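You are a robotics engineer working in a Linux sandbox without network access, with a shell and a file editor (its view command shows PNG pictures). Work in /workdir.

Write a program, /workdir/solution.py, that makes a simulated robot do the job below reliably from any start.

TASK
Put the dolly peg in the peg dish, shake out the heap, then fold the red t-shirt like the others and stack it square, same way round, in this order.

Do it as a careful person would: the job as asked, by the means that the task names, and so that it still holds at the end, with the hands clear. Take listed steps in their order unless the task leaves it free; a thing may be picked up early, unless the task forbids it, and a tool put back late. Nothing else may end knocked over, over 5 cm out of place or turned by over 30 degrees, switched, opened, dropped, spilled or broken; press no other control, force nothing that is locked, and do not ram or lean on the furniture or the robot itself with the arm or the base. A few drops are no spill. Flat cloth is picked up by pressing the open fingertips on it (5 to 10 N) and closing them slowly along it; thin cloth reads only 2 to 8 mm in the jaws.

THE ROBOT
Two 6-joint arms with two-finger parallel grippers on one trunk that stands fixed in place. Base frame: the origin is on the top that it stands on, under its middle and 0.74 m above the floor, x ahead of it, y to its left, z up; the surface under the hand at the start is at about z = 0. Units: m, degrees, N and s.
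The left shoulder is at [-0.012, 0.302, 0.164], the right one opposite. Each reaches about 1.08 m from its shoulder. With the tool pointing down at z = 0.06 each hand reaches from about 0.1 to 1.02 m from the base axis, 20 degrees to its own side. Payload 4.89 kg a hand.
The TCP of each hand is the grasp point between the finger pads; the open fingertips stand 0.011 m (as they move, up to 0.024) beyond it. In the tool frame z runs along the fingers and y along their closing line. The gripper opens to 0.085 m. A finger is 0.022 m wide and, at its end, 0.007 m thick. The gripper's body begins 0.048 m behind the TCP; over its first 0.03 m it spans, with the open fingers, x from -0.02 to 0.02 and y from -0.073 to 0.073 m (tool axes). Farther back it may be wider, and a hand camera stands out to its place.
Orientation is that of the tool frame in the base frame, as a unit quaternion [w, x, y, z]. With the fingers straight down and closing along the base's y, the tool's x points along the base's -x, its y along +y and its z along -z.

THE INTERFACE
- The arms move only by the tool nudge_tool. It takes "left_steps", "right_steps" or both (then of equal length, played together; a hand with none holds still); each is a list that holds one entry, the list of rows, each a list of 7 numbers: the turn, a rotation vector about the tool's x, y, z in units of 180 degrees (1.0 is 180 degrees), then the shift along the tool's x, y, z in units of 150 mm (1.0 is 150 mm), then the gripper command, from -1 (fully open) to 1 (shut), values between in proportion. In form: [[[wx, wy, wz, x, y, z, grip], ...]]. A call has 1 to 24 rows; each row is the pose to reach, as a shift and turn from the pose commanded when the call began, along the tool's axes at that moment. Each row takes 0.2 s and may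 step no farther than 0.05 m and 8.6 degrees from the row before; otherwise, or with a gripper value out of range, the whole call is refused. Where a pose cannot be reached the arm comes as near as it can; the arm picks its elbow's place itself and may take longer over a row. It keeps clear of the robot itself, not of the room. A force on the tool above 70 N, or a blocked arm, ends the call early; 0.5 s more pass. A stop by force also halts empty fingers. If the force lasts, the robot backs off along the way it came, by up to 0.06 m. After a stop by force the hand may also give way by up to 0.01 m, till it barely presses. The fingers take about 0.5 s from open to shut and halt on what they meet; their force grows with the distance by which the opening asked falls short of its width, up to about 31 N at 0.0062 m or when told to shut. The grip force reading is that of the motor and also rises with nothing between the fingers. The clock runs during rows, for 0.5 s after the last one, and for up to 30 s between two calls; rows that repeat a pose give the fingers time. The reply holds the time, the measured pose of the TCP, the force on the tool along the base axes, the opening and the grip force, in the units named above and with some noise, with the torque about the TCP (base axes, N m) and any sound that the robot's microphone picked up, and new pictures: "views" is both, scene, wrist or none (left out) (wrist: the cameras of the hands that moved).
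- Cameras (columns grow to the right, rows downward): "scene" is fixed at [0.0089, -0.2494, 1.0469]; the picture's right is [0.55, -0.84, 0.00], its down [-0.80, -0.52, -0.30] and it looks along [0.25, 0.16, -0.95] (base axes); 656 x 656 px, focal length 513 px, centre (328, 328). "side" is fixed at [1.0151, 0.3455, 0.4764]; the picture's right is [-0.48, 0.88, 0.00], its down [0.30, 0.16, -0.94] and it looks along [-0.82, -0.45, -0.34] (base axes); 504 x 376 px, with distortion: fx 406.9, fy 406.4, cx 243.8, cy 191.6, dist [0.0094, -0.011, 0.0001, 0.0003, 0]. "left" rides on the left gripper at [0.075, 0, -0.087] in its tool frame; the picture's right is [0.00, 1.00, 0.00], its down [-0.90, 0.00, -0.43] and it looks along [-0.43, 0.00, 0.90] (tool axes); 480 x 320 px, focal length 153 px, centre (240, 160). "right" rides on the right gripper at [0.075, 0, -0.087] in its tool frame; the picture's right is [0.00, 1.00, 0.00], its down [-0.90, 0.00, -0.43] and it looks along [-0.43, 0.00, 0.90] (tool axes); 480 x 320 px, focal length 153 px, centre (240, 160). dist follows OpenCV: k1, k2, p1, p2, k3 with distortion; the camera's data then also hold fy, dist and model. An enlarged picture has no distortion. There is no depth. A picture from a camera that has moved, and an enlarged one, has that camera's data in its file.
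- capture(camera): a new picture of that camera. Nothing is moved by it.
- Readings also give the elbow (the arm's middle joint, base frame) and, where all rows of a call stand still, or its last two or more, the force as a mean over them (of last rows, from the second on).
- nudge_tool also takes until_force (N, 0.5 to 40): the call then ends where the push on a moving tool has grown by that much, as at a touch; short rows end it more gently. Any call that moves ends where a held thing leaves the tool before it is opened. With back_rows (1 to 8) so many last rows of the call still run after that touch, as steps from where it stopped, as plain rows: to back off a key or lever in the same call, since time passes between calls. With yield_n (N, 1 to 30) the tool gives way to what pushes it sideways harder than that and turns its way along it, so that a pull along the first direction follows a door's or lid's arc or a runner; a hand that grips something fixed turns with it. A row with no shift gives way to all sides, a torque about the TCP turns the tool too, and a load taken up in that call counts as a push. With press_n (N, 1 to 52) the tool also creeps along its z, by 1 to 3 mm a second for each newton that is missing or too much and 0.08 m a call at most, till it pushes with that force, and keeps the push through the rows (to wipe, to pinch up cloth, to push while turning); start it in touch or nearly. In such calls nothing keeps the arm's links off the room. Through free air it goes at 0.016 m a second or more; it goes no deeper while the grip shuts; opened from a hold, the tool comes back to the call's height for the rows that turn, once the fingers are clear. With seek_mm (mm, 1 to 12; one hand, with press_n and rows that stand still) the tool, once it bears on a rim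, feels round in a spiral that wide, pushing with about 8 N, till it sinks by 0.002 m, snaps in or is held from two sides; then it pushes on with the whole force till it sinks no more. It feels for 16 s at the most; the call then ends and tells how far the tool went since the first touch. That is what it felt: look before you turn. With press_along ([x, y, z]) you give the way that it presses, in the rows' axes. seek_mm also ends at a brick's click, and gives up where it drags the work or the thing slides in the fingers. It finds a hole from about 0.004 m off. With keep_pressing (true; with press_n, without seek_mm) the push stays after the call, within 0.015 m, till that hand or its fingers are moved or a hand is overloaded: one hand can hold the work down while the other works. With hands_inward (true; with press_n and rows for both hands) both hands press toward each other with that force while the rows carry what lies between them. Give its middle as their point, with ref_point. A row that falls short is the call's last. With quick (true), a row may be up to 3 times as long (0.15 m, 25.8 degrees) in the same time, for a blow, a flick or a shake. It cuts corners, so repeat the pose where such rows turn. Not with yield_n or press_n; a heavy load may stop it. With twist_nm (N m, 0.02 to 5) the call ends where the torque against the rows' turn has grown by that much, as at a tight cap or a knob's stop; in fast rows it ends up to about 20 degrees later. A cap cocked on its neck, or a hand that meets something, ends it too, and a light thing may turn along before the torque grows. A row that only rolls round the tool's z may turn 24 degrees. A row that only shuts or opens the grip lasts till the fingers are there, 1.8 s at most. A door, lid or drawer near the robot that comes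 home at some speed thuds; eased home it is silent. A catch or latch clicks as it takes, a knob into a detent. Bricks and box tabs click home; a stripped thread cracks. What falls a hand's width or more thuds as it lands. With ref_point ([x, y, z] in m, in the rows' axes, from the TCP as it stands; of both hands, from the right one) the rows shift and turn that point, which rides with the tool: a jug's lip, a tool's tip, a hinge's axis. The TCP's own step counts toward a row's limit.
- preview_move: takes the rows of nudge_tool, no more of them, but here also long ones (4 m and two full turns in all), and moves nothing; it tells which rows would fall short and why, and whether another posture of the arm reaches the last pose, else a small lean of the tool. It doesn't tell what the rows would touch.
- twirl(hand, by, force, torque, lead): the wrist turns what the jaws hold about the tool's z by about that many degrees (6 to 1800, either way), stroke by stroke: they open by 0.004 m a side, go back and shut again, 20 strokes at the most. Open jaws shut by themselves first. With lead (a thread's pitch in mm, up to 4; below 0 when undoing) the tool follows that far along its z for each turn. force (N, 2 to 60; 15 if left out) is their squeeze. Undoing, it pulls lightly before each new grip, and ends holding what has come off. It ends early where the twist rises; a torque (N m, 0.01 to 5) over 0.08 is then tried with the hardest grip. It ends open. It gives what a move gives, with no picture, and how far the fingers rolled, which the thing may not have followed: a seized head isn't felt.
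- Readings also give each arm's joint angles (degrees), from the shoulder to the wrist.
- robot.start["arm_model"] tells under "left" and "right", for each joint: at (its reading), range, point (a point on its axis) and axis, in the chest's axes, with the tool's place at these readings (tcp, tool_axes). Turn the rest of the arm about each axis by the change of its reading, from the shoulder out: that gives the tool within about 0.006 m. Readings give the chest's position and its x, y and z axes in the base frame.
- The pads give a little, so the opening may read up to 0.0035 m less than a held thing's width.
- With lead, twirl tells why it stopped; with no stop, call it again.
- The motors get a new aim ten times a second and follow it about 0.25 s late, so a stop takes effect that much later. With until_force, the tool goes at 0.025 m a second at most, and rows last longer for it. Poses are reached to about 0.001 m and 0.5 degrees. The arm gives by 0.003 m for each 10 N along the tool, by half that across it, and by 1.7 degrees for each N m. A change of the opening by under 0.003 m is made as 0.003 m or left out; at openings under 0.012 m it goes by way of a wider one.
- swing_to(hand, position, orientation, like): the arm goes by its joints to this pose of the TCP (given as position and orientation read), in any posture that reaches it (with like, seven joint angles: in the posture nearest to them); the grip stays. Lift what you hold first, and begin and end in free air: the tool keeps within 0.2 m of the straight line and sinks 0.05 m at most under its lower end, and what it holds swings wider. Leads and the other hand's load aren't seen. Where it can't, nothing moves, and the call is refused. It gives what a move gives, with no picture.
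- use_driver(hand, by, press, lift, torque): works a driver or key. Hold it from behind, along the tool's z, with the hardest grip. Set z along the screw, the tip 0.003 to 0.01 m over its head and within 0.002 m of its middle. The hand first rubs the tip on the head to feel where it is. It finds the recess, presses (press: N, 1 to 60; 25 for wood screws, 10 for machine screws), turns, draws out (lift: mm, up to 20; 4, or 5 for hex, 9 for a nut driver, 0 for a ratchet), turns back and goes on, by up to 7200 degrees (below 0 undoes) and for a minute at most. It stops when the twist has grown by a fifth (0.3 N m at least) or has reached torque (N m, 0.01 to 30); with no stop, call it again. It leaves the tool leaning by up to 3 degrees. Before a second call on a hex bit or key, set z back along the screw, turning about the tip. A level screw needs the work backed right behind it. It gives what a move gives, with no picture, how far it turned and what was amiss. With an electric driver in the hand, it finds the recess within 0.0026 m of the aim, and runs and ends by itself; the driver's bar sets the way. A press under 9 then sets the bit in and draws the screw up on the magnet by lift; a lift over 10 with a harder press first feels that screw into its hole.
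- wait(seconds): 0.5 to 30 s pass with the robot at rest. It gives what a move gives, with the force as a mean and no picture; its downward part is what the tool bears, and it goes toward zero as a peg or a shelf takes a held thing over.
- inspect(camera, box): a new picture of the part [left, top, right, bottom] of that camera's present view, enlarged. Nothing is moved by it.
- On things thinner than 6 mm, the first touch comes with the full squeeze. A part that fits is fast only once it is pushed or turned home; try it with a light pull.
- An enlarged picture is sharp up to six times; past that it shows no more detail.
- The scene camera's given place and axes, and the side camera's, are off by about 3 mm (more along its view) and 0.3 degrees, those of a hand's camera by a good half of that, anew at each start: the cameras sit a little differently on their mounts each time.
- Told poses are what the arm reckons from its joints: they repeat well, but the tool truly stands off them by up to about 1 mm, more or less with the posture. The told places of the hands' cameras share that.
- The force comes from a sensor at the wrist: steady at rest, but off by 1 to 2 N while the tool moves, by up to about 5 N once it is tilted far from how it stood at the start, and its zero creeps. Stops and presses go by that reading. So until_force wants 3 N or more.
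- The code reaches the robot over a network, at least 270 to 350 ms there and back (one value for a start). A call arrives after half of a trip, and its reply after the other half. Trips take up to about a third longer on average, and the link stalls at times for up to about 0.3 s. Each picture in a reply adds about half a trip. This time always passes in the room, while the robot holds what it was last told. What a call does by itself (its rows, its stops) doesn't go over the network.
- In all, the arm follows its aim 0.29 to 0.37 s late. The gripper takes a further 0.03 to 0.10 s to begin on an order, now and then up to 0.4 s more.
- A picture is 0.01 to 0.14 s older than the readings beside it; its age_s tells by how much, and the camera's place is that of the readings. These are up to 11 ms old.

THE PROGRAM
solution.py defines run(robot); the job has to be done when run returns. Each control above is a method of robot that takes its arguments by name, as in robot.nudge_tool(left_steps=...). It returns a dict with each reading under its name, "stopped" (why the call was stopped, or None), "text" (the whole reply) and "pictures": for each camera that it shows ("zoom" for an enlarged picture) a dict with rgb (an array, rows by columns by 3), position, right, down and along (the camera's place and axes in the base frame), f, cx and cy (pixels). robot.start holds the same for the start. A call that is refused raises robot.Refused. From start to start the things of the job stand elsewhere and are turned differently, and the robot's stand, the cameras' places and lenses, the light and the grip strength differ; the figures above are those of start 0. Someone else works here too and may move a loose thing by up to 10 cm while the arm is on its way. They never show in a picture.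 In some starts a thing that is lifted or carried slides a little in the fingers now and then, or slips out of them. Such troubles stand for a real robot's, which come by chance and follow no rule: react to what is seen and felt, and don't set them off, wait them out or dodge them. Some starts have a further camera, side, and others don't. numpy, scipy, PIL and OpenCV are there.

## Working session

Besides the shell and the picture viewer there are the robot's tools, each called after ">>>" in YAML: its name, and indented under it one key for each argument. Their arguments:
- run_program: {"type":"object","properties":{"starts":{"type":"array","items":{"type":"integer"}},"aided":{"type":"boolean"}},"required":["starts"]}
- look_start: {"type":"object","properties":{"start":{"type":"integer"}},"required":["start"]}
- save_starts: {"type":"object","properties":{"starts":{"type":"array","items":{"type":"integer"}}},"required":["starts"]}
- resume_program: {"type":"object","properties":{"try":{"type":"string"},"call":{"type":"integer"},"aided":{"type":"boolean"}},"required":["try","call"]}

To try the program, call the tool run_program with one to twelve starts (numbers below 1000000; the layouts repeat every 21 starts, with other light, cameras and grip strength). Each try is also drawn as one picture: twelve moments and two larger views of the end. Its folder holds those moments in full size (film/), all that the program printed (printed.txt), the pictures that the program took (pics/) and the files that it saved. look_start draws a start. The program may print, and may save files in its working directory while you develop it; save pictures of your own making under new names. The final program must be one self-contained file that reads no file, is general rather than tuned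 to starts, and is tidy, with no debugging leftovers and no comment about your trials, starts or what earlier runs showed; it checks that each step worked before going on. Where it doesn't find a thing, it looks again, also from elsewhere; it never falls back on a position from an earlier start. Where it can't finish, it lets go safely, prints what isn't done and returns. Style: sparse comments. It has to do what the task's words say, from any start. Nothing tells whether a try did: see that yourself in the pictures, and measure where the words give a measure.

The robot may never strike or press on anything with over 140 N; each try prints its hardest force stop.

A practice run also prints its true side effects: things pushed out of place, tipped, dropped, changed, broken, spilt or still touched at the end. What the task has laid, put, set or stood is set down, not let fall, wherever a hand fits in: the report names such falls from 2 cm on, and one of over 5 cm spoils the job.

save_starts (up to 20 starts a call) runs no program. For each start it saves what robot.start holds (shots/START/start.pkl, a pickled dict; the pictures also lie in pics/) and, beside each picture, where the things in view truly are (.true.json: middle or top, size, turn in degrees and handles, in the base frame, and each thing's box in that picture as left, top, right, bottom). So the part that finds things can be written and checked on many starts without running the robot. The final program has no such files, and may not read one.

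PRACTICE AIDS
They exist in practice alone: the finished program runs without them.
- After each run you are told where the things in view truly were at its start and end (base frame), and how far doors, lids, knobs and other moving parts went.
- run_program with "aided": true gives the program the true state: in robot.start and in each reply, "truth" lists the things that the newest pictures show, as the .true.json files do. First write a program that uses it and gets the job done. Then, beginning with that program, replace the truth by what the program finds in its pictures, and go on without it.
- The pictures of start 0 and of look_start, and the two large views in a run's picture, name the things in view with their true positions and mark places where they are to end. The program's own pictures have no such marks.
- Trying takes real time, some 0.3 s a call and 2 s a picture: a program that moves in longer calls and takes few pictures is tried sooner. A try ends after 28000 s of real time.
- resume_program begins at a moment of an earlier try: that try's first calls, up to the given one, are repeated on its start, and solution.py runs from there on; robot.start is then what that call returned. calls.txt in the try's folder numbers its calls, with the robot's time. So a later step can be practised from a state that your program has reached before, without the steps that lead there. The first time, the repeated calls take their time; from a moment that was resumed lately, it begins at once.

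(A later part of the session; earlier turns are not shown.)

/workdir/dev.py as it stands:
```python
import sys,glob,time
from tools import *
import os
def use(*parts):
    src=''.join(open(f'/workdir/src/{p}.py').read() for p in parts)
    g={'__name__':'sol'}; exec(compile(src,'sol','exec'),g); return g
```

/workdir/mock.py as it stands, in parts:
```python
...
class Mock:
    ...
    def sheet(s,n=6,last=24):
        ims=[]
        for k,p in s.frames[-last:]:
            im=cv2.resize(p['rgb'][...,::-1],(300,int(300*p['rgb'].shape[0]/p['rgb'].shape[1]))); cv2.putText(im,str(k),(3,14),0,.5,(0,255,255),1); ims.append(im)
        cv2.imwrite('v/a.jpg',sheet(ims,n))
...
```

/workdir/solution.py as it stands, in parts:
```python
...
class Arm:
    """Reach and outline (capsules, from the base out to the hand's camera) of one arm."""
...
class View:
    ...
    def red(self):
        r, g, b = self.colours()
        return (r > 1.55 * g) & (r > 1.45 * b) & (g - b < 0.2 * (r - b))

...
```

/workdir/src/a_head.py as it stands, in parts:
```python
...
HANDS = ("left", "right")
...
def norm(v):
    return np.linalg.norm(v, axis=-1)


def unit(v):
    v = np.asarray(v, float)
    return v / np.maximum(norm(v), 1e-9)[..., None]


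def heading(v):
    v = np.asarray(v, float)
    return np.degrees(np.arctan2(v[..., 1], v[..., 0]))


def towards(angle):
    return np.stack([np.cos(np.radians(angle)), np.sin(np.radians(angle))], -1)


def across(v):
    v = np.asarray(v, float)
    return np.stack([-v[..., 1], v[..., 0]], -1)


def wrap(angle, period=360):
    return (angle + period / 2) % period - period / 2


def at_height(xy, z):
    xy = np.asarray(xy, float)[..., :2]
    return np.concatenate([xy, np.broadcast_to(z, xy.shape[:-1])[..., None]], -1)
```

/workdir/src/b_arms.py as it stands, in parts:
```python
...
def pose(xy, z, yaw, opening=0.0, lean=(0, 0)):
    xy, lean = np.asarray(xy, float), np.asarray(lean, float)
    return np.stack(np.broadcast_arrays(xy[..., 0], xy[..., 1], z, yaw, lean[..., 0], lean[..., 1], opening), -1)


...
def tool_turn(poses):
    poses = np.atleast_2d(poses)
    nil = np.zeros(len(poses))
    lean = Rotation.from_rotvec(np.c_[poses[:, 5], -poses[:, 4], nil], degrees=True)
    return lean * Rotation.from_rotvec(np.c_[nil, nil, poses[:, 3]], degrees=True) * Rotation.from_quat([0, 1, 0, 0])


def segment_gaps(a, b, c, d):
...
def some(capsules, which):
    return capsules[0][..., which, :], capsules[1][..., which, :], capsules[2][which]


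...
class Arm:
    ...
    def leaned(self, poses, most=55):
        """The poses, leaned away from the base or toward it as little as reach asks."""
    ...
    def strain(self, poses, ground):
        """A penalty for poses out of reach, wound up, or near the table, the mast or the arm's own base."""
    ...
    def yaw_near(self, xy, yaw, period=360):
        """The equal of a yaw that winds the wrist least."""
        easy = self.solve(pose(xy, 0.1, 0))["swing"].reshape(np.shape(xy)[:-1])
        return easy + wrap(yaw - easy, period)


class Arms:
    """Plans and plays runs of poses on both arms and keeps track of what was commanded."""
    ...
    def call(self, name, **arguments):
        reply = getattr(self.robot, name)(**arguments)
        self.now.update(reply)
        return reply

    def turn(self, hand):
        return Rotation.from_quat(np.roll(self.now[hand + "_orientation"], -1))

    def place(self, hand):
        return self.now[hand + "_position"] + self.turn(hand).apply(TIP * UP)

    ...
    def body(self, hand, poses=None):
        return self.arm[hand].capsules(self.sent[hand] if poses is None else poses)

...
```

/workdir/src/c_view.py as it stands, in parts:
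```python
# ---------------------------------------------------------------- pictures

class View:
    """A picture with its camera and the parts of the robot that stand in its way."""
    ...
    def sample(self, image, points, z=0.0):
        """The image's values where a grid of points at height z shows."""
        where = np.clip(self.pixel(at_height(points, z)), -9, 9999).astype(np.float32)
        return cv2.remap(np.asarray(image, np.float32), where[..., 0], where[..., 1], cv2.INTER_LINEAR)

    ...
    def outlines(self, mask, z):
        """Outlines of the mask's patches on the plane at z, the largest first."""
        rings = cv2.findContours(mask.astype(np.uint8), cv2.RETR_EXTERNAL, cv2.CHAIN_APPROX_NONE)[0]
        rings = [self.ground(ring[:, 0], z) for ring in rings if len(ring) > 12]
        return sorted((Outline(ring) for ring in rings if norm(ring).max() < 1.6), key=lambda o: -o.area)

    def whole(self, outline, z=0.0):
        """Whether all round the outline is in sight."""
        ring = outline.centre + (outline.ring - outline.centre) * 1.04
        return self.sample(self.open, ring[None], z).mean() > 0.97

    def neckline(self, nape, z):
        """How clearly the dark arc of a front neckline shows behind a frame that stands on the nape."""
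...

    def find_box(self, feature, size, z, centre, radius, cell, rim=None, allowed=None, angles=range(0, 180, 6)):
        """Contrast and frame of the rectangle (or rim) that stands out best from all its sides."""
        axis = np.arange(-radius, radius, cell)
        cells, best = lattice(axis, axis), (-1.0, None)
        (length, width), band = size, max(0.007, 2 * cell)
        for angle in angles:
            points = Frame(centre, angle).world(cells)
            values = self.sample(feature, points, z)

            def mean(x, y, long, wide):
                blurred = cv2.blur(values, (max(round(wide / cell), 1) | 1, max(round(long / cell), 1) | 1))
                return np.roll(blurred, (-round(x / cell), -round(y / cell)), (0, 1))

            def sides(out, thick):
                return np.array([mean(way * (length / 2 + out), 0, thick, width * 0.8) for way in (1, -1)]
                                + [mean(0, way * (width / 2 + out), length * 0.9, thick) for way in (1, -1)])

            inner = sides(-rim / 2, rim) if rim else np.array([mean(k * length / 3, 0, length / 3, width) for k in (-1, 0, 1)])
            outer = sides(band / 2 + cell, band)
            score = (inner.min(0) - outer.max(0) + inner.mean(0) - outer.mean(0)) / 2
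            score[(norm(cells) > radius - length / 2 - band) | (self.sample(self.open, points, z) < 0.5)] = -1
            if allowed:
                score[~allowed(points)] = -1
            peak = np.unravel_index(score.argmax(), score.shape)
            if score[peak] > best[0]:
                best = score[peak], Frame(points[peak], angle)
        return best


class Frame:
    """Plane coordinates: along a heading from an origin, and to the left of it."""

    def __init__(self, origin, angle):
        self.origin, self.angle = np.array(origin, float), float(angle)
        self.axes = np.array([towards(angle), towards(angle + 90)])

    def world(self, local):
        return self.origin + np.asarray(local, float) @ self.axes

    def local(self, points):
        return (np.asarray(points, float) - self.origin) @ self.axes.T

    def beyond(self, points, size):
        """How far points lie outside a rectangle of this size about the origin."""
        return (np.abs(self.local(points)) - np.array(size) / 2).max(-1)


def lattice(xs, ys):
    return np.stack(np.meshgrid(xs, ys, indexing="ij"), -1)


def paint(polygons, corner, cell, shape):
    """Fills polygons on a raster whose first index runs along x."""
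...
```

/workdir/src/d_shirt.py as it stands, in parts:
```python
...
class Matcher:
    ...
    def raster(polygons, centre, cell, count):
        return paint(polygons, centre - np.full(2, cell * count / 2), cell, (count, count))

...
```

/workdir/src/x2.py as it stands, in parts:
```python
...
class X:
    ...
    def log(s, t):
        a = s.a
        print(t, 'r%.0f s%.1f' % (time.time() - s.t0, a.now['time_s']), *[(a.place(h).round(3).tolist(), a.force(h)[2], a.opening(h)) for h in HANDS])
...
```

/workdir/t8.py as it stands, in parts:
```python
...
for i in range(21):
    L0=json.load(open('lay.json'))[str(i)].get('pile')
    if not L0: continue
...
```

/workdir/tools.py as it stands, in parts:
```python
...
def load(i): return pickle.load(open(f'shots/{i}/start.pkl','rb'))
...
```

```bash
cd /workdir; cat > src/e_room.py <<'E'
# ---------------------------------------------------------------- looking round

class Eyes:
    """Takes pictures, and brings a hand's camera to where it sees a place."""

    def __init__(self, arms):
        self.arms, self.used = arms, []

    def view(self, picture, camera):
        parts = [some(self.arms.body(h), slice(0, 7 if h == camera else None)) for h in HANDS]
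        capsules = [capsule for a, b, radii in parts for capsule in zip(a[0], b[0], radii + 0.006)]
        return View(picture, capsules + list(zip(*Arm.MAST)))

    def take(self, name, camera, **arguments):
        pictures = self.arms.call(name, camera=camera, **arguments)["pictures"]
        for h in HANDS:
            self.arms.sent[h][:3] = self.arms.place(h)
        return self.view(next(iter(pictures.values())), camera)

    def wide(self, camera):
        if camera in HANDS:
            return self.take("inspect", camera, box=[0, 0, 480, 185])
        return self.take("capture", camera)

    def zoom(self, hand, centre, radius, z=0.0):
        ring = at_height(centre + radius * towards(np.arange(0, 360, 20)), z)
        local = self.arms.turn(hand).inv().apply(ring - self.arms.place(hand)) - CAMERA
        rays = local @ np.array([[0, 1, 0], [-0.903, 0, -0.43], [-0.43, 0, 0.903]]).T
        pixels = (240, 160) + 153 * rays[:, :2] / np.maximum(rays[:, 2:], 0.02)
        box = [*np.clip(pixels.min(0), 0, (440, 280)), *np.clip(pixels.max(0), 40, (480, 320))]
        return self.take("inspect", hand, box=[int(v) for v in box])

    def stations(self, hand, centre, radius, z, bias):
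        """Poses from which the hand's camera sees a circle, and their costs."""
        arm, height = self.arms.arm[hand], max(2.05 * radius, 0.24)
        out = unit(centre - arm.base[:2])
        spin, back, aside = (v.ravel() for v in np.meshgrid([0, 45, -45, 90, -90, 140, -140], [-0.2, 0, 0.15, 0.3, 0.45], [0, -0.2, 0.2]))
        slant = back[:, None] * out + aside[:, None] * across(out)
        yaw = arm.yaw_near(centre, heading(out)) + spin
        poses = pose(centre, 0, yaw, self.arms.sent[hand][6], unit(slant) * np.degrees(np.arctan(norm(slant)))[:, None] - bias * towards(yaw))
        poses[:, :3] = at_height(centre - slant * height, z + height) - tool_turn(poses).apply(CAMERA)
        poses = arm.leaned(poses)
        axes = tool_turn(poses).as_matrix()
        camera = poses[:, :3] + axes @ CAMERA
        ring = at_height(centre + np.vstack([size * radius * towards(np.arange(0, 360, 30)) for size in (0.5, 0.95)]), z)
        x, y, depth = np.moveaxis((ring - camera[:, None]) @ axes, -1, 0)
        seen = (x < 0.38 * depth) & (-x < np.tan(np.radians(27 + bias)) * depth) & (np.abs(y) < 1.3 * depth)
        a, b, radii = some(arm.capsules(poses), slice(0, 7))
        seen &= (segment_gaps(camera[:, None, None], ring[:, None], a[:, None], b[:, None]) > radii).all(-1)
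        travel = 12 * norm(poses[:, :3] - self.arms.sent[hand][:3]) + 0.04 * np.abs(yaw - self.arms.sent[hand][3])
        stale = sum(60 * (norm(camera - old) < 0.3 * height) for old in self.used)
        cost = 250 * (1 - seen.mean(1)) + 45 * norm(camera[:, :2] - centre) / height + travel + stale
        return poses, cost + arm.strain(poses, self.arms.ground)

    def aim(self, centre, radius, z=0.0, hands=HANDS, bias=6, again=False):
        """Returns the hand that now looks at the circle; again asks for a new place."""
        centre = np.asarray(centre, float)
        self.used = self.used[-3:] if again else []
        options = {h: self.stations(h, centre, radius, z, bias) for h in hands}
        hand = min(options, key=lambda h: options[h][1].min())
        goal = options[hand][0][options[hand][1].argmin()]
        self.used.append(goal[:3] + tool_turn(goal)[0].apply(CAMERA))
        ring = centre + 0.6 * radius * towards(np.arange(0, 360, 60))
        self.arms.fly({hand: goal}, [pose(ring, 0.25, goal[3])], rest=1)
        return hand

    def look(self, centre, radius, z=0.0, **options):
        self.hand = self.aim(centre, radius, z, **options)
        return self.zoom(self.hand, centre, radius, z)


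class Room:
    """The table top as a raster: where it ends and what stands on it."""
    CORNER, CELL, SHAPE = np.array([-0.3, -1.05]), 0.005, (300, 420)

    def __init__(self, views, bases):
        self.cells = self.CORNER + self.CELL * lattice(*map(np.arange, self.SHAPE))
        x, y = np.moveaxis(self.cells, -1, 0)
        known = (x > 0.1) & (x < 0.55) & (np.abs(y) < 0.5)
        bare, covered = np.zeros(self.SHAPE), np.zeros(self.SHAPE)
        for view in views:
            steep = norm(self.cells - view.position[:2]) < 1.6 * view.position[2]
            seen = steep & (view.sample(view.open, self.cells) > 0.99) & (view.sample(view.red(), self.cells) == 0)
            if (seen & known).sum() > 800:
                tint = view.sample(cv2.blur(view.tint(), (3, 3)), self.cells)
                light = view.sample(view.g, self.cells)
                plain = self.plain(tint - np.median(tint[seen & known], 0)) & (light > np.median(light[seen & known]) - 0.8)
                bare += seen & plain
                covered += seen & ~plain
                known = bare > covered
        top = ndimage.binary_opening(bare > covered, iterations=4)
        labels = ndimage.label(top)[0]
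        top = labels == np.bincount(labels[top]).argmax()
        hull = cv2.convexHull(self.cells[top].astype(np.float32))[:, 0]
        top = paint([hull], self.CORNER, self.CELL, self.SHAPE) > 0
        self.edge = self.CELL * (ndimage.distance_transform_edt(top) - ndimage.distance_transform_edt(~top))
        self.fixed = ndimage.binary_opening((covered >= bare) & (covered > 0) & (self.edge > 0.025), iterations=2)
        for base in bases:
            self.fixed |= norm(self.cells - base[:2]) < 0.1
        self.fixed |= norm(self.cells) < 0.065
        self.things = {}
        self.note()

    @staticmethod
    def plain(tint):
        """Whether a tint, taken from the table's own, is that of the table in sun or shade."""
        warm, green = tint[..., 0] - tint[..., 1], -tint.sum(-1)
        return (np.abs(warm) < 0.29) & (np.abs(green) < 0.16)

    def note(self, **things):
        """Things are given as (frame, size, height)."""
        self.things.update(things)
        taken = self.fixed.copy()
        self.heights = 0.012 * self.fixed
        for frame, size, height in self.things.values():
            taken |= frame.beyond(self.cells, size) < 0
            self.heights = np.maximum(self.heights, height * (frame.beyond(self.cells, size) < 0.01))
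        self.gaps = self.CELL * (ndimage.distance_transform_edt(~taken) - ndimage.distance_transform_edt(taken))

    def lookup(self, raster, points):
        index = np.clip(np.round((points - self.CORNER) / self.CELL).astype(int), 0, np.array(self.SHAPE) - 1)
        return raster[index[..., 0], index[..., 1]]

    def inside(self, points):
        return self.lookup(self.edge, points)

    def clear(self, points):
        return self.lookup(self.gaps, points)

    def height(self, points):
        return self.lookup(self.heights, points)
E
cat > t9.py <<'E'
from dev import *
globals().update(use('a_head','b_arms','c_view','d_shirt','e_room'))
ims=[]
ids=[int(a) for a in sys.argv[1].split(',')] if ',' in sys.argv[1] else range(*map(int,sys.argv[1].split('-')))
for i in ids:
    class Rb: start=load(i)
    A=Arms(Rb); E=Eyes(A); P=Rb.start['pictures']
    vs=[E.view(P['scene'],'scene')]+[E.view({**P[h],'rgb':P[h]['rgb'][:185]},h) for h in HANDS]
    r=Room(vs,[a.base for a in A.arm.values()])
    im=vs[0].sample(vs[0].rgb,r.cells)[...,::-1].copy()
    im[vs[0].sample(vs[0].open,r.cells)<.5]*=.5
    im[np.abs(r.edge)<.008]=(0,255,0); im[np.abs(r.gaps)<.006]=(0,0,255)
    im=np.ascontiguousarray(im[::-1,::-1].astype(np.uint8))[20:280,20:400]; cv2.putText(im,str(i),(4,18),0,0.6,(0,255,255),2); ims.append(im)
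cv2.imwrite('v/a.jpg',sheet(ims,4),[1,85])
E
time python t9.py 0-20
```

```text
real	0m2.555s
user	0m2.721s
sys	0m0.197s
```

View /workdir/v/a.jpg

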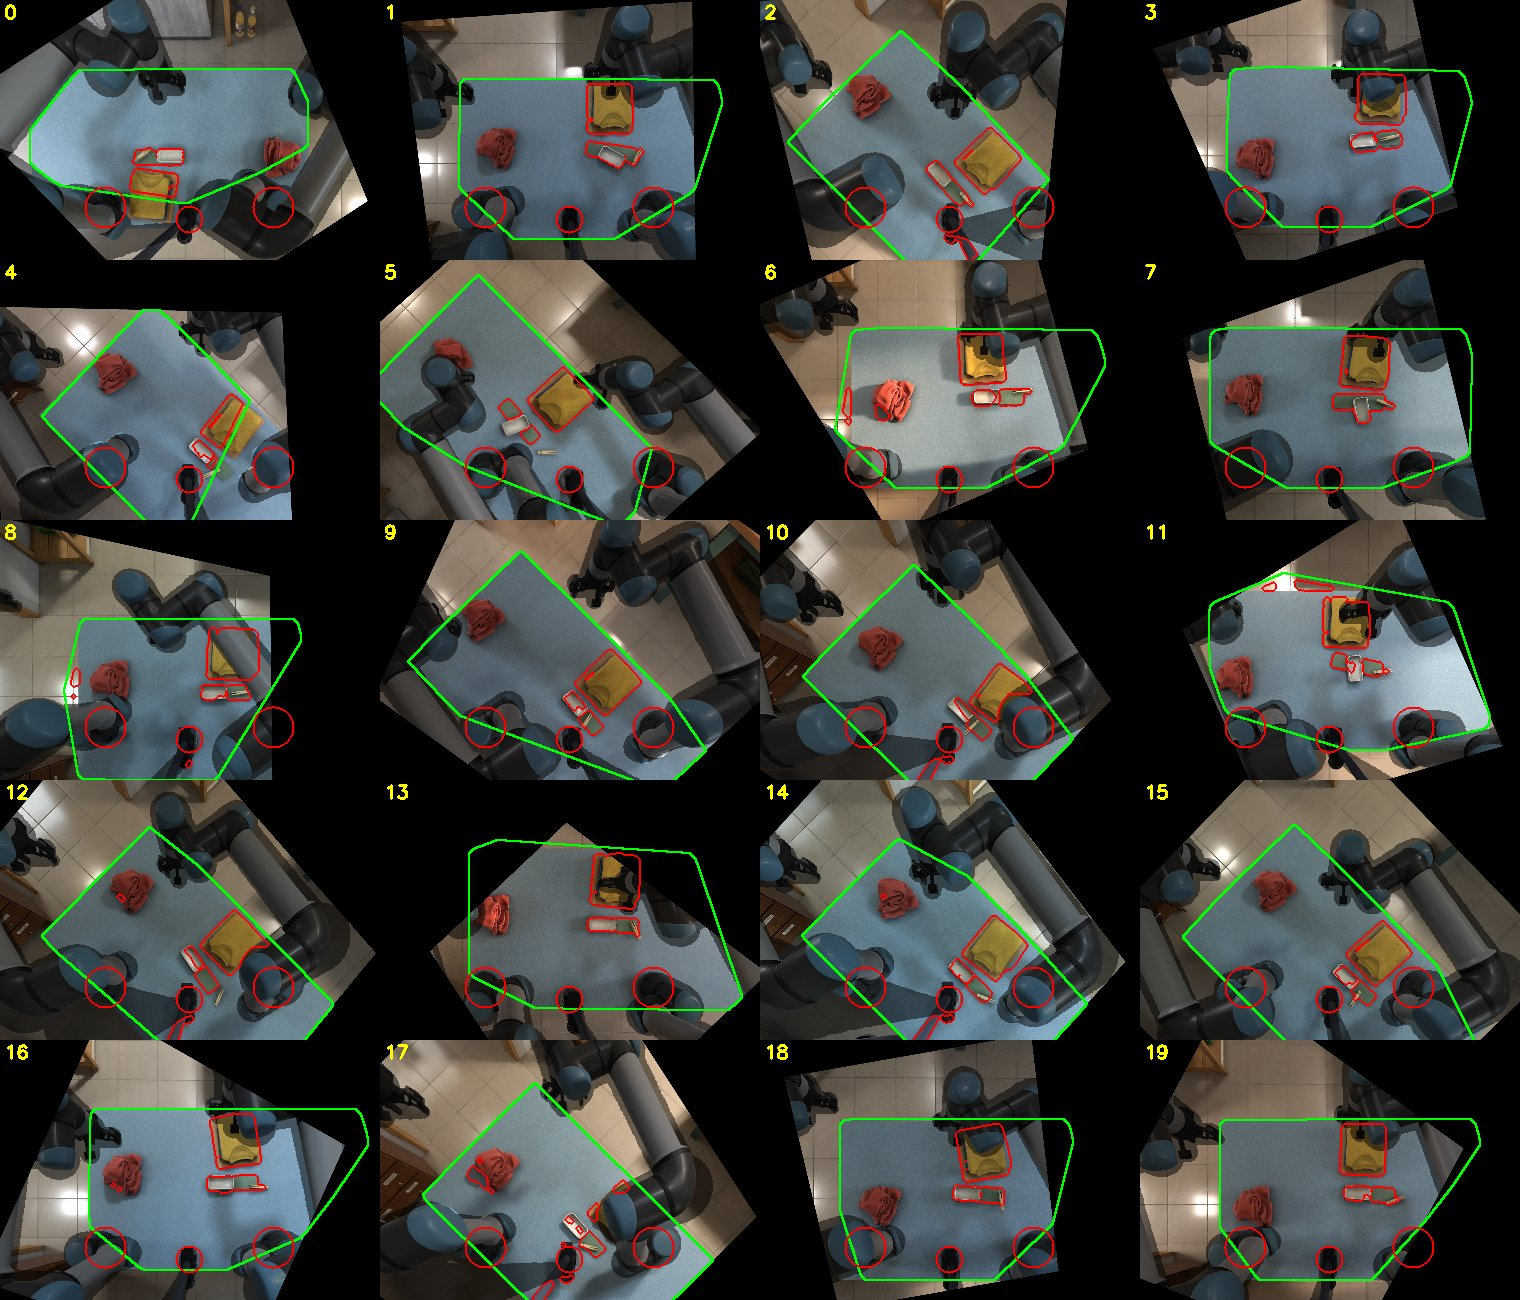

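```bash
cd /workdir; python - <<'E'
s=open('/workdir/src/e_room.py').read()
a=s.index('        top = ndimage.binary_opening(bare'); b=s.index('        for base in bases:')
s=s[:a]+'''        frame, size = self.rectangle(np.sign(bare - covered) - 0.03)
        self.edge = -frame.beyond(self.cells, size)
        self.fixed = ndimage.binary_opening((covered > bare) & (self.edge > 0.025) & ~cloth, iterations=2)
'''+s[b:]
s=s.replace('''        bare, covered = np.zeros(self.SHAPE), np.zeros(self.SHAPE)
''','''        bare, covered, cloth = np.zeros(self.SHAPE), np.zeros(self.SHAPE), np.zeros(self.SHAPE, bool)
''')
s=s.replace('''            seen = steep & (view.sample(view.open, self.cells) > 0.99) & (view.sample(view.red(), self.cells) == 0)
''','''            seen = steep & (view.sample(view.open, self.cells) > 0.99)
            red = seen & (view.sample(view.red(), self.cells) > 0.5)
            cloth |= ndimage.binary_dilation(ndimage.binary_opening(red, iterations=4), iterations=8)
            seen &= ~red
''')
s=s.replace('''    def note(self''','''    def rectangle(self, votes):
        """Frame and size of the rectangle that holds the most votes."""
        axis, best = np.arange(-1.2, 1.2, 0.008), (-np.inf,)
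        for angle in np.arange(-45, 45, 1.0):
            frame = Frame((0.35, 0), angle)
            turned = self.lookup(votes, frame.world(lattice(axis, axis)))
            spans = [slice(125, 175)] * 2
            for k in (0, 1) * 3:
                total = np.cumsum((turned.T if k else turned)[:, spans[1 - k]].sum(1))
                end = np.argmax(total - np.minimum.accumulate(total))
                spans[k] = slice(total[:end + 1].argmin() + 1, end + 1)
            if turned[tuple(spans)].sum() > best[0]:
                ends = axis[[[span.start, span.stop - 1] for span in spans]]
                best = turned[tuple(spans)].sum(), Frame(frame.world(ends.mean(1)), angle), np.ptp(ends, axis=1) + 0.008
        return best[1:]

    def offset(self, view, feature):
        """A feature of the picture, taken from that of the bare table; 0 where the robot is in the way."""
        cells = self.cells[::2, ::2]
        bare = (self.inside(cells) > 0.02) & (self.clear(cells) > 0.01) & (view.sample(view.open, cells) > 0.99)
        return (feature - np.median(view.sample(feature, cells)[bare] if bare.any() else feature)) * view.open

    def note(self''')
s+='''

# ---------------------------------------------------------------- the things

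PEG, DISH, PILE = (0.097, 0.016), (0.125, 0.066), (0.24, 0.205)
DISH_TOP, PILE_TOP = 0.03, 0.048


def find_pile(view, room, centre=(0.35, 0), radius=0.85):
    odd = np.minimum(np.hypot(room.offset(view, view.r - view.g), room.offset(view, view.b - view.g)), 0.6) * ~view.red()
    score, frame = view.find_box(odd, PILE, 0.03, centre, radius, 0.008, allowed=lambda p: room.inside(p) > 0.07)
    return frame if score > 0.15 else None


def find_dish(view, room, centre=(0.3, 0), radius=0.7):
    pile = room.things["pile"][0]
    cell = 0.001 if radius < 0.15 else 0.003
    score, frame = view.find_box(room.offset(view, view.r) * ~view.red(), DISH, DISH_TOP, centre, radius, cell, rim=0.005,
                                 allowed=lambda p: (room.inside(p) > 0.02) & (pile.beyond(p, PILE) > 0.02))
    log('   dish score %.2f' % score)  #DBG
    return frame if score > 0.12 else None


def find_peg(view, room, centre=(0.3, 0), radius=0.7, z=0.014):
    pile = room.things["pile"][0]
    cell = 0.001 if radius < 0.15 else 0.003
    score, frame = view.find_box(room.offset(view, view.r - view.b) * ~view.red(), (PEG[0] - 0.004, 0.013), z, centre, radius, cell,
                                 allowed=lambda p: (room.inside(p) > 0.02) & (pile.beyond(p, PILE) > 0.02))
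    log('   peg score %.2f' % score)  #DBG
    return frame if score > 0.12 else None
'''
open('/workdir/src/e_room.py','w').write(s)
s=open('/workdir/src/c_view.py').read()
a=s.index('    def find_box'); b=s.index('class Frame')
s=s[:a]+'''    def find_box(self, feature, size, z, centre, radius, cell, rim=None, allowed=None):
        """Contrast and frame of the rectangle (or rim) that stands out best from all its sides."""
        (length, width), band = size, max(0.007, 2 * cell)

        def best_at(angle, centre, radius):
            axis = np.arange(-radius, radius, cell)
            cells = lattice(axis, axis)
            points = Frame(centre, angle).world(cells)
            values = self.sample(feature, points, z)

            def mean(x, y, long, wide):
                blurred = cv2.blur(values, (round(wide / cell) | 1, round(long / cell) | 1))
                return np.roll(blurred, (-round(x / cell), -round(y / cell)), (0, 1))

            def sides(out, thick):
                return np.array([mean(way * (length / 2 + out), 0, thick, width * 0.8) for way in (1, -1)]
                                + [mean(0, way * (width / 2 + out), length * 0.9, thick) for way in (1, -1)])

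            thirds = np.array([mean(k * length / 3, 0, length / 3, width) for k in (-1, 0, 1)])
            inner, outer = sides(-rim / 2, rim) if rim else thirds, sides(band / 2 + cell, band)
            score = (inner.min(0) - outer.max(0) + inner.mean(0) - outer.mean(0)) / 2
            score[(norm(cells) > radius - length / 2 - band) | ~allowed(points)] = -1
            peak = np.unravel_index(score.argmax(), score.shape)
            return score[peak], angle, *points[peak]

        _, angle, *centre = max(best_at(angle, centre, radius) for angle in range(0, 180, 6))
        score, angle, *centre = max(best_at(angle + more, centre, length * 0.75) for more in range(-4, 5))
        return score, Frame(centre, angle)


'''+s[b:]
s=s.replace("rim=None, allowed=None","allowed, rim=None")
open('/workdir/src/c_view.py','w').write(s)
s=open('/workdir/dev.py').read()
s=s.replace("g={'__name__':'sol'}","g={'__name__':'sol','log':lambda *a:print(*a)}")
open('/workdir/dev.py','w').write(s)
E
cat > t9.py <<'E'
from dev import *
G=use('a_head','b_arms','c_view','d_shirt','e_room'); globals().update(G)
sc=[]; G['log']=lambda t:sc.append(t.split()[-1])
ims=[]
ids=[int(a) for a in sys.argv[1].split(',')] if ',' in sys.argv[1] else range(*map(int,sys.argv[1].split('-')))
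LAY=json.load(open('lay.json'))
for i in ids:
    class Rb: start=load(i)
    A=Arms(Rb); E=Eyes(A); P=Rb.start['pictures']; t=time.time(); sc.clear()
    vs=[E.view(P['scene'],'scene')]+[E.view({**P[h],'rgb':P[h]['rgb'][:185]},h) for h in HANDS]
    r=Room(vs,[a.base for a in A.arm.values()])
    pile=next((p for p in (find_pile(v,r) for v in vs) if p),None); L=LAY[str(i%21)]; out=[]
    if pile:
        r.note(pile=(pile,PILE,.05)); dish=find_dish(vs[0],r); peg=find_peg(vs[0],r)
        if dish: r.note(dish=(dish,DISH,.03))
        if peg: r.note(peg=(peg,PEG,.02))
        for n,f in(('pile',pile),('dish',dish),('peg',peg)):
            out.append(n+(' none' if not f else ' ?' if n not in L else ' %d/%d'%(norm(f.origin-L[n][:2])*1000,wrap(f.angle-L[n][2]+90*(n=='pile'),180))))
    print(i,out,sc,round(time.time()-t,1))
    im=vs[0].sample(vs[0].rgb,r.cells)[...,::-1].copy()
    im[vs[0].sample(vs[0].open,r.cells)<.5]*=.5
    im[np.abs(r.edge)<.004]=(0,255,0); im[np.abs(r.gaps)<.006]=(0,0,255)
    im=np.ascontiguousarray(im[::-1,::-1].astype(np.uint8))[20:280,20:400]; cv2.putText(im,str(i),(4,18),0,0.6,(0,255,255),2); ims.append(im)
cv2.imwrite('v/a.jpg',cv2.resize(sheet(ims,6),None,fx=.7,fy=.7,interpolation=cv2.INTER_AREA),[1,85])
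E
time python t9.py 0-40
```

```text
0 [] [] 0.6
1 ['pile 28/81', 'dish 3/0', 'peg 2/0'] ['0.50', '0.34'] 2.2
2 ['pile 14/-1', 'dish 4/0', 'peg 2/-1'] ['0.42', '0.35'] 2.1
3 ['pile 137/-86', 'dish none', 'peg 703/-58'] ['0.11', '0.15'] 2.2
4 ['pile ?', 'dish ?', 'peg 16/1'] ['0.43', '0.36'] 2.1
5 ['pile 8/-1', 'dish 5/-1', 'peg 4/-1'] ['0.38', '0.40'] 2.3
6 ['pile 29/-89', 'dish 10/1', 'peg 6/1'] ['0.35', '0.34'] 2.2
7 ['pile 19/88', 'dish 8/-3', 'peg 8/0'] ['0.31', '0.34'] 2.1
8 ['pile 114/-8', 'dish none', 'peg 271/-53'] ['0.09', '0.14'] 2.1
9 ['pile 11/-1', 'dish 8/-1', 'peg 9/-1'] ['0.47', '0.31'] 2.0
10 ['pile 4/-2', 'dish 2/-1', 'peg 7/2'] ['0.42', '0.29'] 2.0
11 ['pile 24/0', 'dish 2/0', 'peg 6/0'] ['0.36', '0.30'] 2.1
12 ['pile 16/0', 'dish 2/0', 'peg 4/-1'] ['0.36', '0.39'] 2.0
13 ['pile 69/34', 'dish 8/0', 'peg 2/0'] ['0.46', '0.36'] 2.2
14 ['pile 3/-1', 'dish 7/0', 'peg 3/1'] ['0.46', '0.25'] 2.2
15 ['pile 8/-1', 'dish 6/0', 'peg 4/0'] ['0.45', '0.30'] 2.3
16 ['pile 34/81', 'dish 2/0', 'peg 2/-4'] ['0.33', '0.34'] 2.3
17 [] [] 0.6
18 ['pile 42/76', 'dish 6/-1', 'peg 7/0'] ['0.45', '0.40'] 2.2
19 ['pile 40/79', 'dish 4/0', 'peg 5/0'] ['0.45', '0.35'] 2.3
20 ['pile 1/-1', 'dish 5/0', 'peg 4/-1'] ['0.50', '0.37'] 2.2
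21 [] [] 0.6
22 ['pile 24/79', 'dish 7/-1', 'peg 6/-2'] ['0.52', '0.36'] 2.0
23 ['pile 12/1', 'dish 16/0', 'peg 16/-1'] ['0.40', '0.28'] 2.2
24 ['pile 48/89', 'dish 4/0', 'peg 4/-1'] ['0.48', '0.34'] 2.2
25 ['pile ?', 'dish ?', 'peg 4/0'] ['0.40', '0.33'] 2.2
26 ['pile 23/0', 'dish 8/-1', 'peg 10/1'] ['0.37', '0.40'] 2.2
27 ['pile 99/10', 'dish 8/1', 'peg 6/1'] ['0.45', '0.34'] 2.1
28 ['pile 24/-90', 'dish 10/-2', 'peg 10/0'] ['0.42', '0.33'] 2.2
29 ['pile 40/-90', 'dish 7/1', 'peg 9/-1'] ['0.47', '0.32'] 2.1
30 ['pile 4/-1', 'dish 6/-1', 'peg 6/-1'] ['0.38', '0.33'] 2.3
31 ['pile 3/-1', 'dish 5/-1', 'peg 15/0'] ['0.45', '0.24'] 2.2
32 ['pile 24/-1', 'dish 5/0', 'peg 8/1'] ['0.44', '0.32'] 2.1
33 ['pile 7/-2', 'dish 6/-1', 'peg 4/1'] ['0.45', '0.43'] 2.3
34 ['pile 32/-89', 'dish 7/0', 'peg 6/-1'] ['0.46', '0.32'] 2.2
35 ['pile 12/-2', 'dish 5/0', 'peg 714/-70'] ['0.43', '0.13'] 2.2
36 ['pile 8/-2', 'dish 0/0', 'peg 2/-2'] ['0.46', '0.35'] 2.3
37 ['pile 31/3', 'dish 13/0', 'peg 12/0'] ['0.38', '0.36'] 2.2
38 ['pile ?', 'dish 5/-1', 'peg 5/1'] ['0.28', '0.27'] 2.3
39 ['pile 129/73', 'dish 145/12', 'peg 324/-5'] ['0.14', '0.30'] 2.3
real	1m23.460s
user	1m16.294s
sys	0m9.142s
```

View /workdir/v/a.jpg

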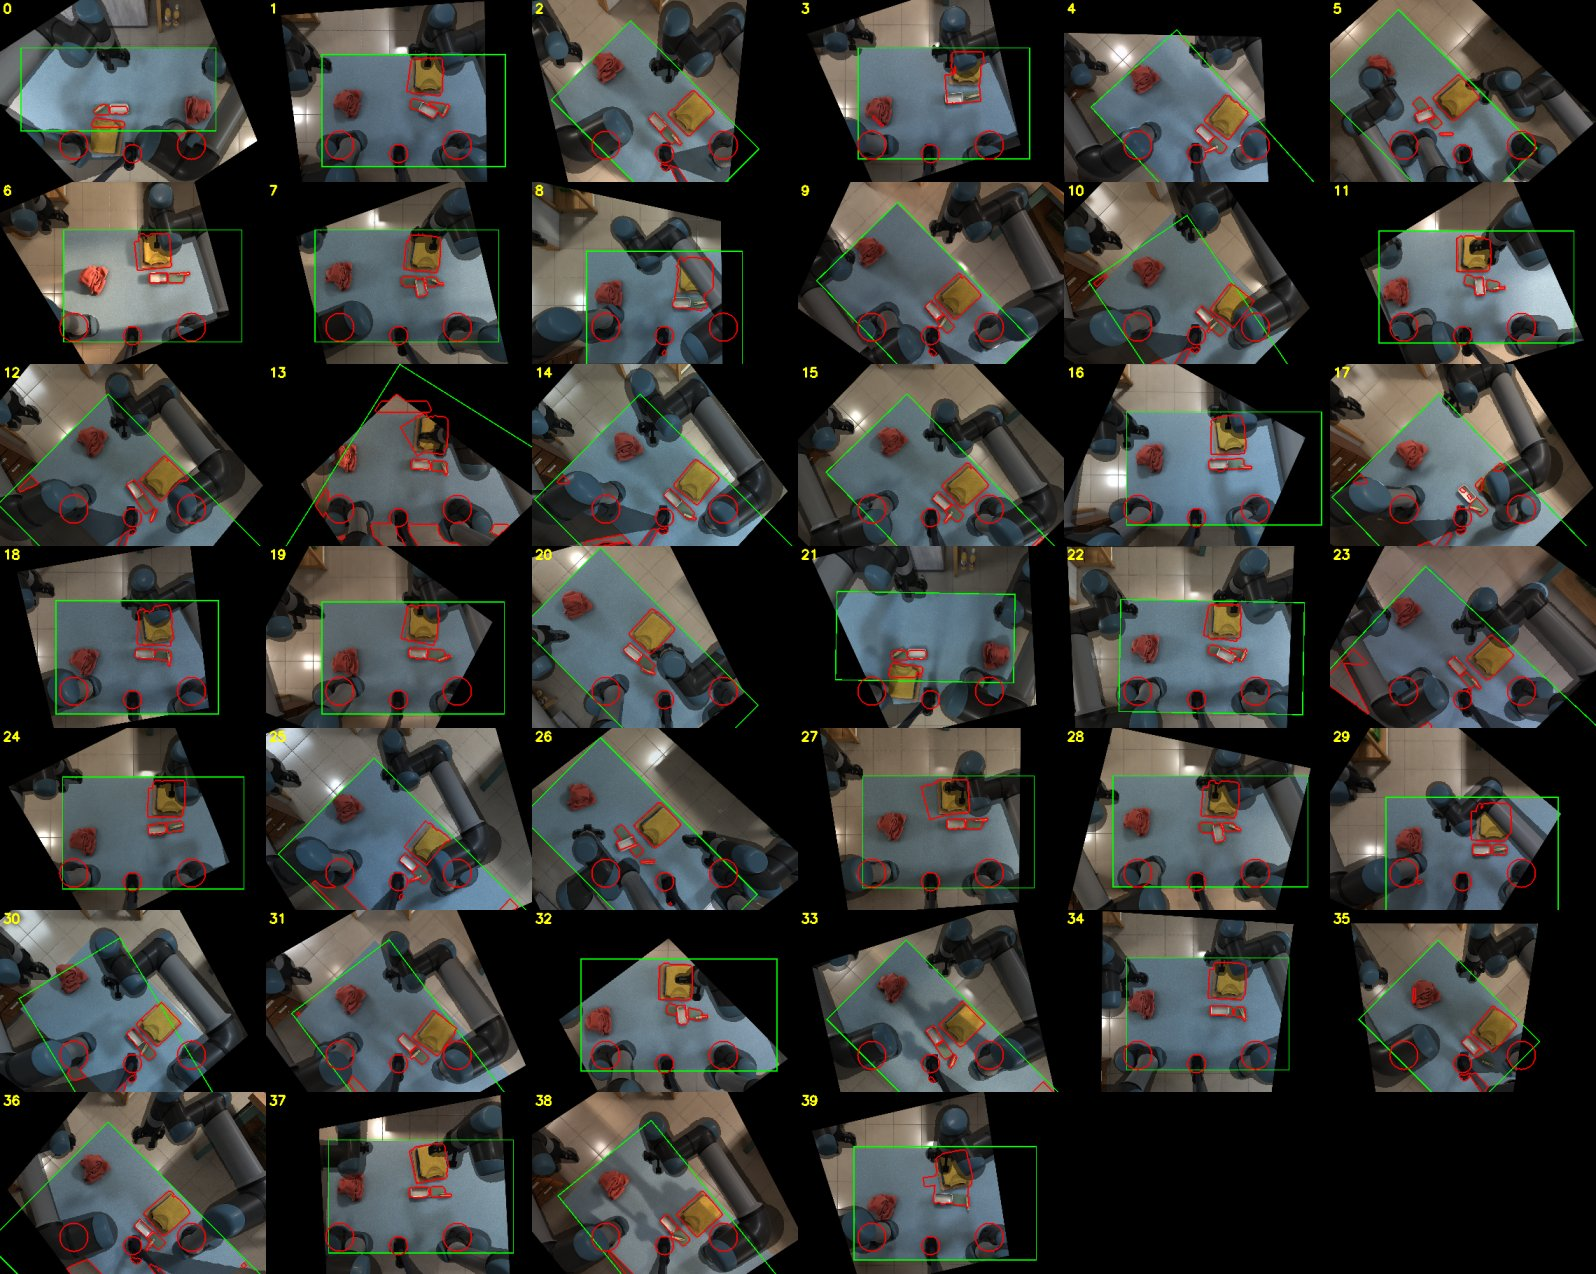

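```bash
cd /workdir; python - <<'E'
s=open('/workdir/src/e_room.py').read()
a=s.index('        bare, covered, cloth ='); b=s.index('        for base in bases:')
s=s[:a]+'''        bare, covered, vivid, red = np.zeros((4, *self.SHAPE))
        for view in views:
            steep = norm(self.cells - view.position[:2]) < 1.6 * view.position[2]
            seen = steep & (view.sample(view.open, self.cells) > 0.99)
            cloth = seen & (view.sample(view.red(), self.cells) > 0.5)
            red += cloth
            seen &= ~cloth
            if (seen & known).sum() > 800:
                tint, light = view.sample(cv2.blur(view.tint(), (3, 3)), self.cells), view.sample(view.g, self.cells)
                tint -= np.median(tint[seen & known], 0)
                lit = light > np.median(light[seen & known]) - 0.8
                plain = lit & (np.abs(tint[..., 0] - tint[..., 1]) < 0.29) & (np.abs(tint.sum(-1)) < 0.16)
                bare += seen & plain
                covered += seen & ~plain
                vivid += seen & lit & (tint[..., 1] < -0.6) & (tint.sum(-1) < -0.3)
                known = bare > covered
        vivid = ndimage.binary_opening(vivid > bare, iterations=5)
        votes = np.where(ndimage.binary_dilation(vivid, iterations=6), 0.3, np.sign(bare - covered) - 0.03)
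        votes[[0, -1]] = votes[:, [0, -1]] = -0.03
        frame, size = self.rectangle(votes)
        self.edge = -frame.beyond(self.cells, size)
        red = ndimage.binary_opening((red > 0) & (self.edge > 0), iterations=4)
        self.heap, self.stack = self.largest(red), self.largest(vivid & (self.edge > 0))
        self.fixed = (covered > bare) & (self.edge > 0.025) & ~ndimage.binary_dilation(red, iterations=8)
        self.fixed = ndimage.binary_opening(self.fixed, iterations=2)
'''+s[b:]
a=s.index('    @staticmethod\n    def plain'); b=s.index('    def rectangle')
s=s[:a]+'''    def largest(self, mask):
        labels = ndimage.label(mask)[0]
        return self.cells[labels == np.bincount(labels[mask]).argmax()].mean(0) if mask.any() else None

'''+s[b:]
a=s.index('def find_pile')
s=s[:a]+'''def find_pile(view, near):
    """Frame (heading to the collar) and size of the top shirt of the pile."""
    colour = np.median(view.sample(view.tint(), near + lattice(*[np.linspace(-0.04, 0.04, 9)] * 2), PILE_TOP), (0, 1))
    alike = cv2.morphologyEx(np.uint8(norm(view.tint() - colour) < 0.24), cv2.MORPH_OPEN, np.ones((5, 5)))
    for outline in view.outlines(alike, PILE_TOP - 0.006)[:1]:
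        middle, angle, length, width = outline.box()
        ends = [view.neckline(Frame(middle + towards(a) * (length / 2 - 0.014), a), PILE_TOP) for a in (angle, angle + 180)]
        log('   pile', middle.round(3), round(angle), np.round([length, width, outline.area / length / width, *ends], 3))  #DBG
        if (outline.area > 0.85 * length * width and 0.15 < width < length < 0.28 and view.whole(outline, PILE_TOP)
                and max(ends) > min(ends) + 0.05):
            return Frame(middle, angle + 180 * np.argmax(ends)), (length, width)
    return None


def find_small(view, room, name, centre=(0.3, 0), radius=0.7, z=0.014):
    """The frame of the dish, by its pale rim, or of the peg, by its wood."""
    pile, size, _ = room.things["pile"]
    feature, shape, rim, z = (view.r, DISH, 0.005, DISH_TOP) if name == "dish" else (view.r - view.b, PEG, None, z)
    feature = room.offset(view, feature) * ~ndimage.binary_dilation(view.red(), iterations=3)
    score, frame = view.find_box(feature, shape, z, centre, radius, 0.001 if radius < 0.15 else 0.003,
                                 lambda p: (room.inside(p) > 0.01) & (pile.beyond(p, size) > 0.025), rim)
    log('   %s score %.2f' % (name, score), frame.origin.round(3), frame.angle)  #DBG
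    return frame if score > 0.17 else None
'''
s=s.replace('PEG, DISH, PILE = (0.097, 0.016), (0.125, 0.066), (0.24, 0.205)','PEG, DISH = (0.095, 0.014), (0.125, 0.066)')
open('/workdir/src/e_room.py','w').write(s)
E
cat > t9.py <<'E'
from dev import *
G=use('a_head','b_arms','c_view','d_shirt','e_room'); globals().update(G)
sc=[]; G['log']=lambda *t:sc.append(t[0].split()[-1] if 'score' in t[0] else t[-1].tolist())
ims=[]
ids=[int(a) for a in sys.argv[1].split(',')] if ',' in sys.argv[1] else range(*map(int,sys.argv[1].split('-')))
LAY=json.load(open('lay.json'))
for i in ids:
    class Rb: start=load(i)
    A=Arms(Rb); E=Eyes(A); P=Rb.start['pictures']; t=time.time(); sc.clear()
    vs=[E.view(P['scene'],'scene')]+[E.view({**P[h],'rgb':P[h]['rgb'][:185]},h) for h in HANDS]
    r=Room(vs,[a.base for a in A.arm.values()])
    L=LAY[str(i%21)]; out=[]
    if r.stack is not None:
        pile=find_pile(vs[0],r.stack)
        if pile: print('  P',i,pile[0].origin.round(3),round(pile[0].angle),L.get('pile'),sc[0])
    im=vs[0].sample(vs[0].rgb,r.cells)[...,::-1].copy()
    im[vs[0].sample(vs[0].open,r.cells)<.5]*=.5
    im[np.abs(r.edge)<.004]=(0,255,0); im[np.abs(r.gaps)<.006]=(0,0,255)
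    for p in (r.stack,r.heap):
        if p is not None: im[norm(r.cells-p)<.02]=(255,0,255)
    im=np.ascontiguousarray(im[::-1,::-1].astype(np.uint8))[20:280,20:400]; cv2.putText(im,str(i),(4,18),0,0.6,(0,255,255),2); ims.append(im)
cv2.imwrite('v/a.jpg',cv2.resize(sheet(ims,6),None,fx=.6,fy=.6,interpolation=cv2.INTER_AREA),[1,85])
E
time python t9.py 0-40
```

```text
  P 0 [0.117 0.181] 354 None [0.215, 0.183, 0.893, -0.008, 0.153]
  P 2 [ 0.28  -0.189] 136 [0.289, -0.19, 45.0] [0.217, 0.178, 0.905, 0.154, -0.016]
  P 4 [ 0.259 -0.22 ] 144 None [0.217, 0.178, 0.905, 0.172, -0.018]
  P 9 [ 0.276 -0.193] 135 [0.285, -0.189, 44.0] [0.215, 0.179, 0.899, 0.172, -0.011]
  P 14 [ 0.249 -0.23 ] 143 [0.248, -0.225, 52.0] [0.218, 0.176, 0.917, 0.169, -0.015]
  P 15 [ 0.225 -0.249] 135 [0.228, -0.246, 43.0] [0.216, 0.176, 0.918, 0.185, -0.006]
  P 26 [0.401 0.051] 135 [0.393, 0.046, 43.0] [0.22, 0.18, 0.892, 0.178, 0.007]
  P 30 [ 0.28  -0.195] 135 [0.285, -0.189, 44.0] [0.221, 0.177, 0.922, 0.166, 0.002]
  P 31 [ 0.213 -0.268] 145 [0.213, -0.261, 54.0] [0.216, 0.18, 0.9, 0.161, -0.027]
  P 33 [ 0.278 -0.228] 135 [0.279, -0.222, 46.0] [0.216, 0.178, 0.916, 0.186, 0.006]
  P 36 [ 0.224 -0.242] 134 [0.228, -0.246, 43.0] [0.22, 0.178, 0.879, 0.19, 0.003]
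  P 38 [ 0.221 -0.251] 135 None [0.222, 0.181, 0.884, 0.19, -0.02]
real	0m11.568s
user	0m11.718s
sys	0m0.321s
```

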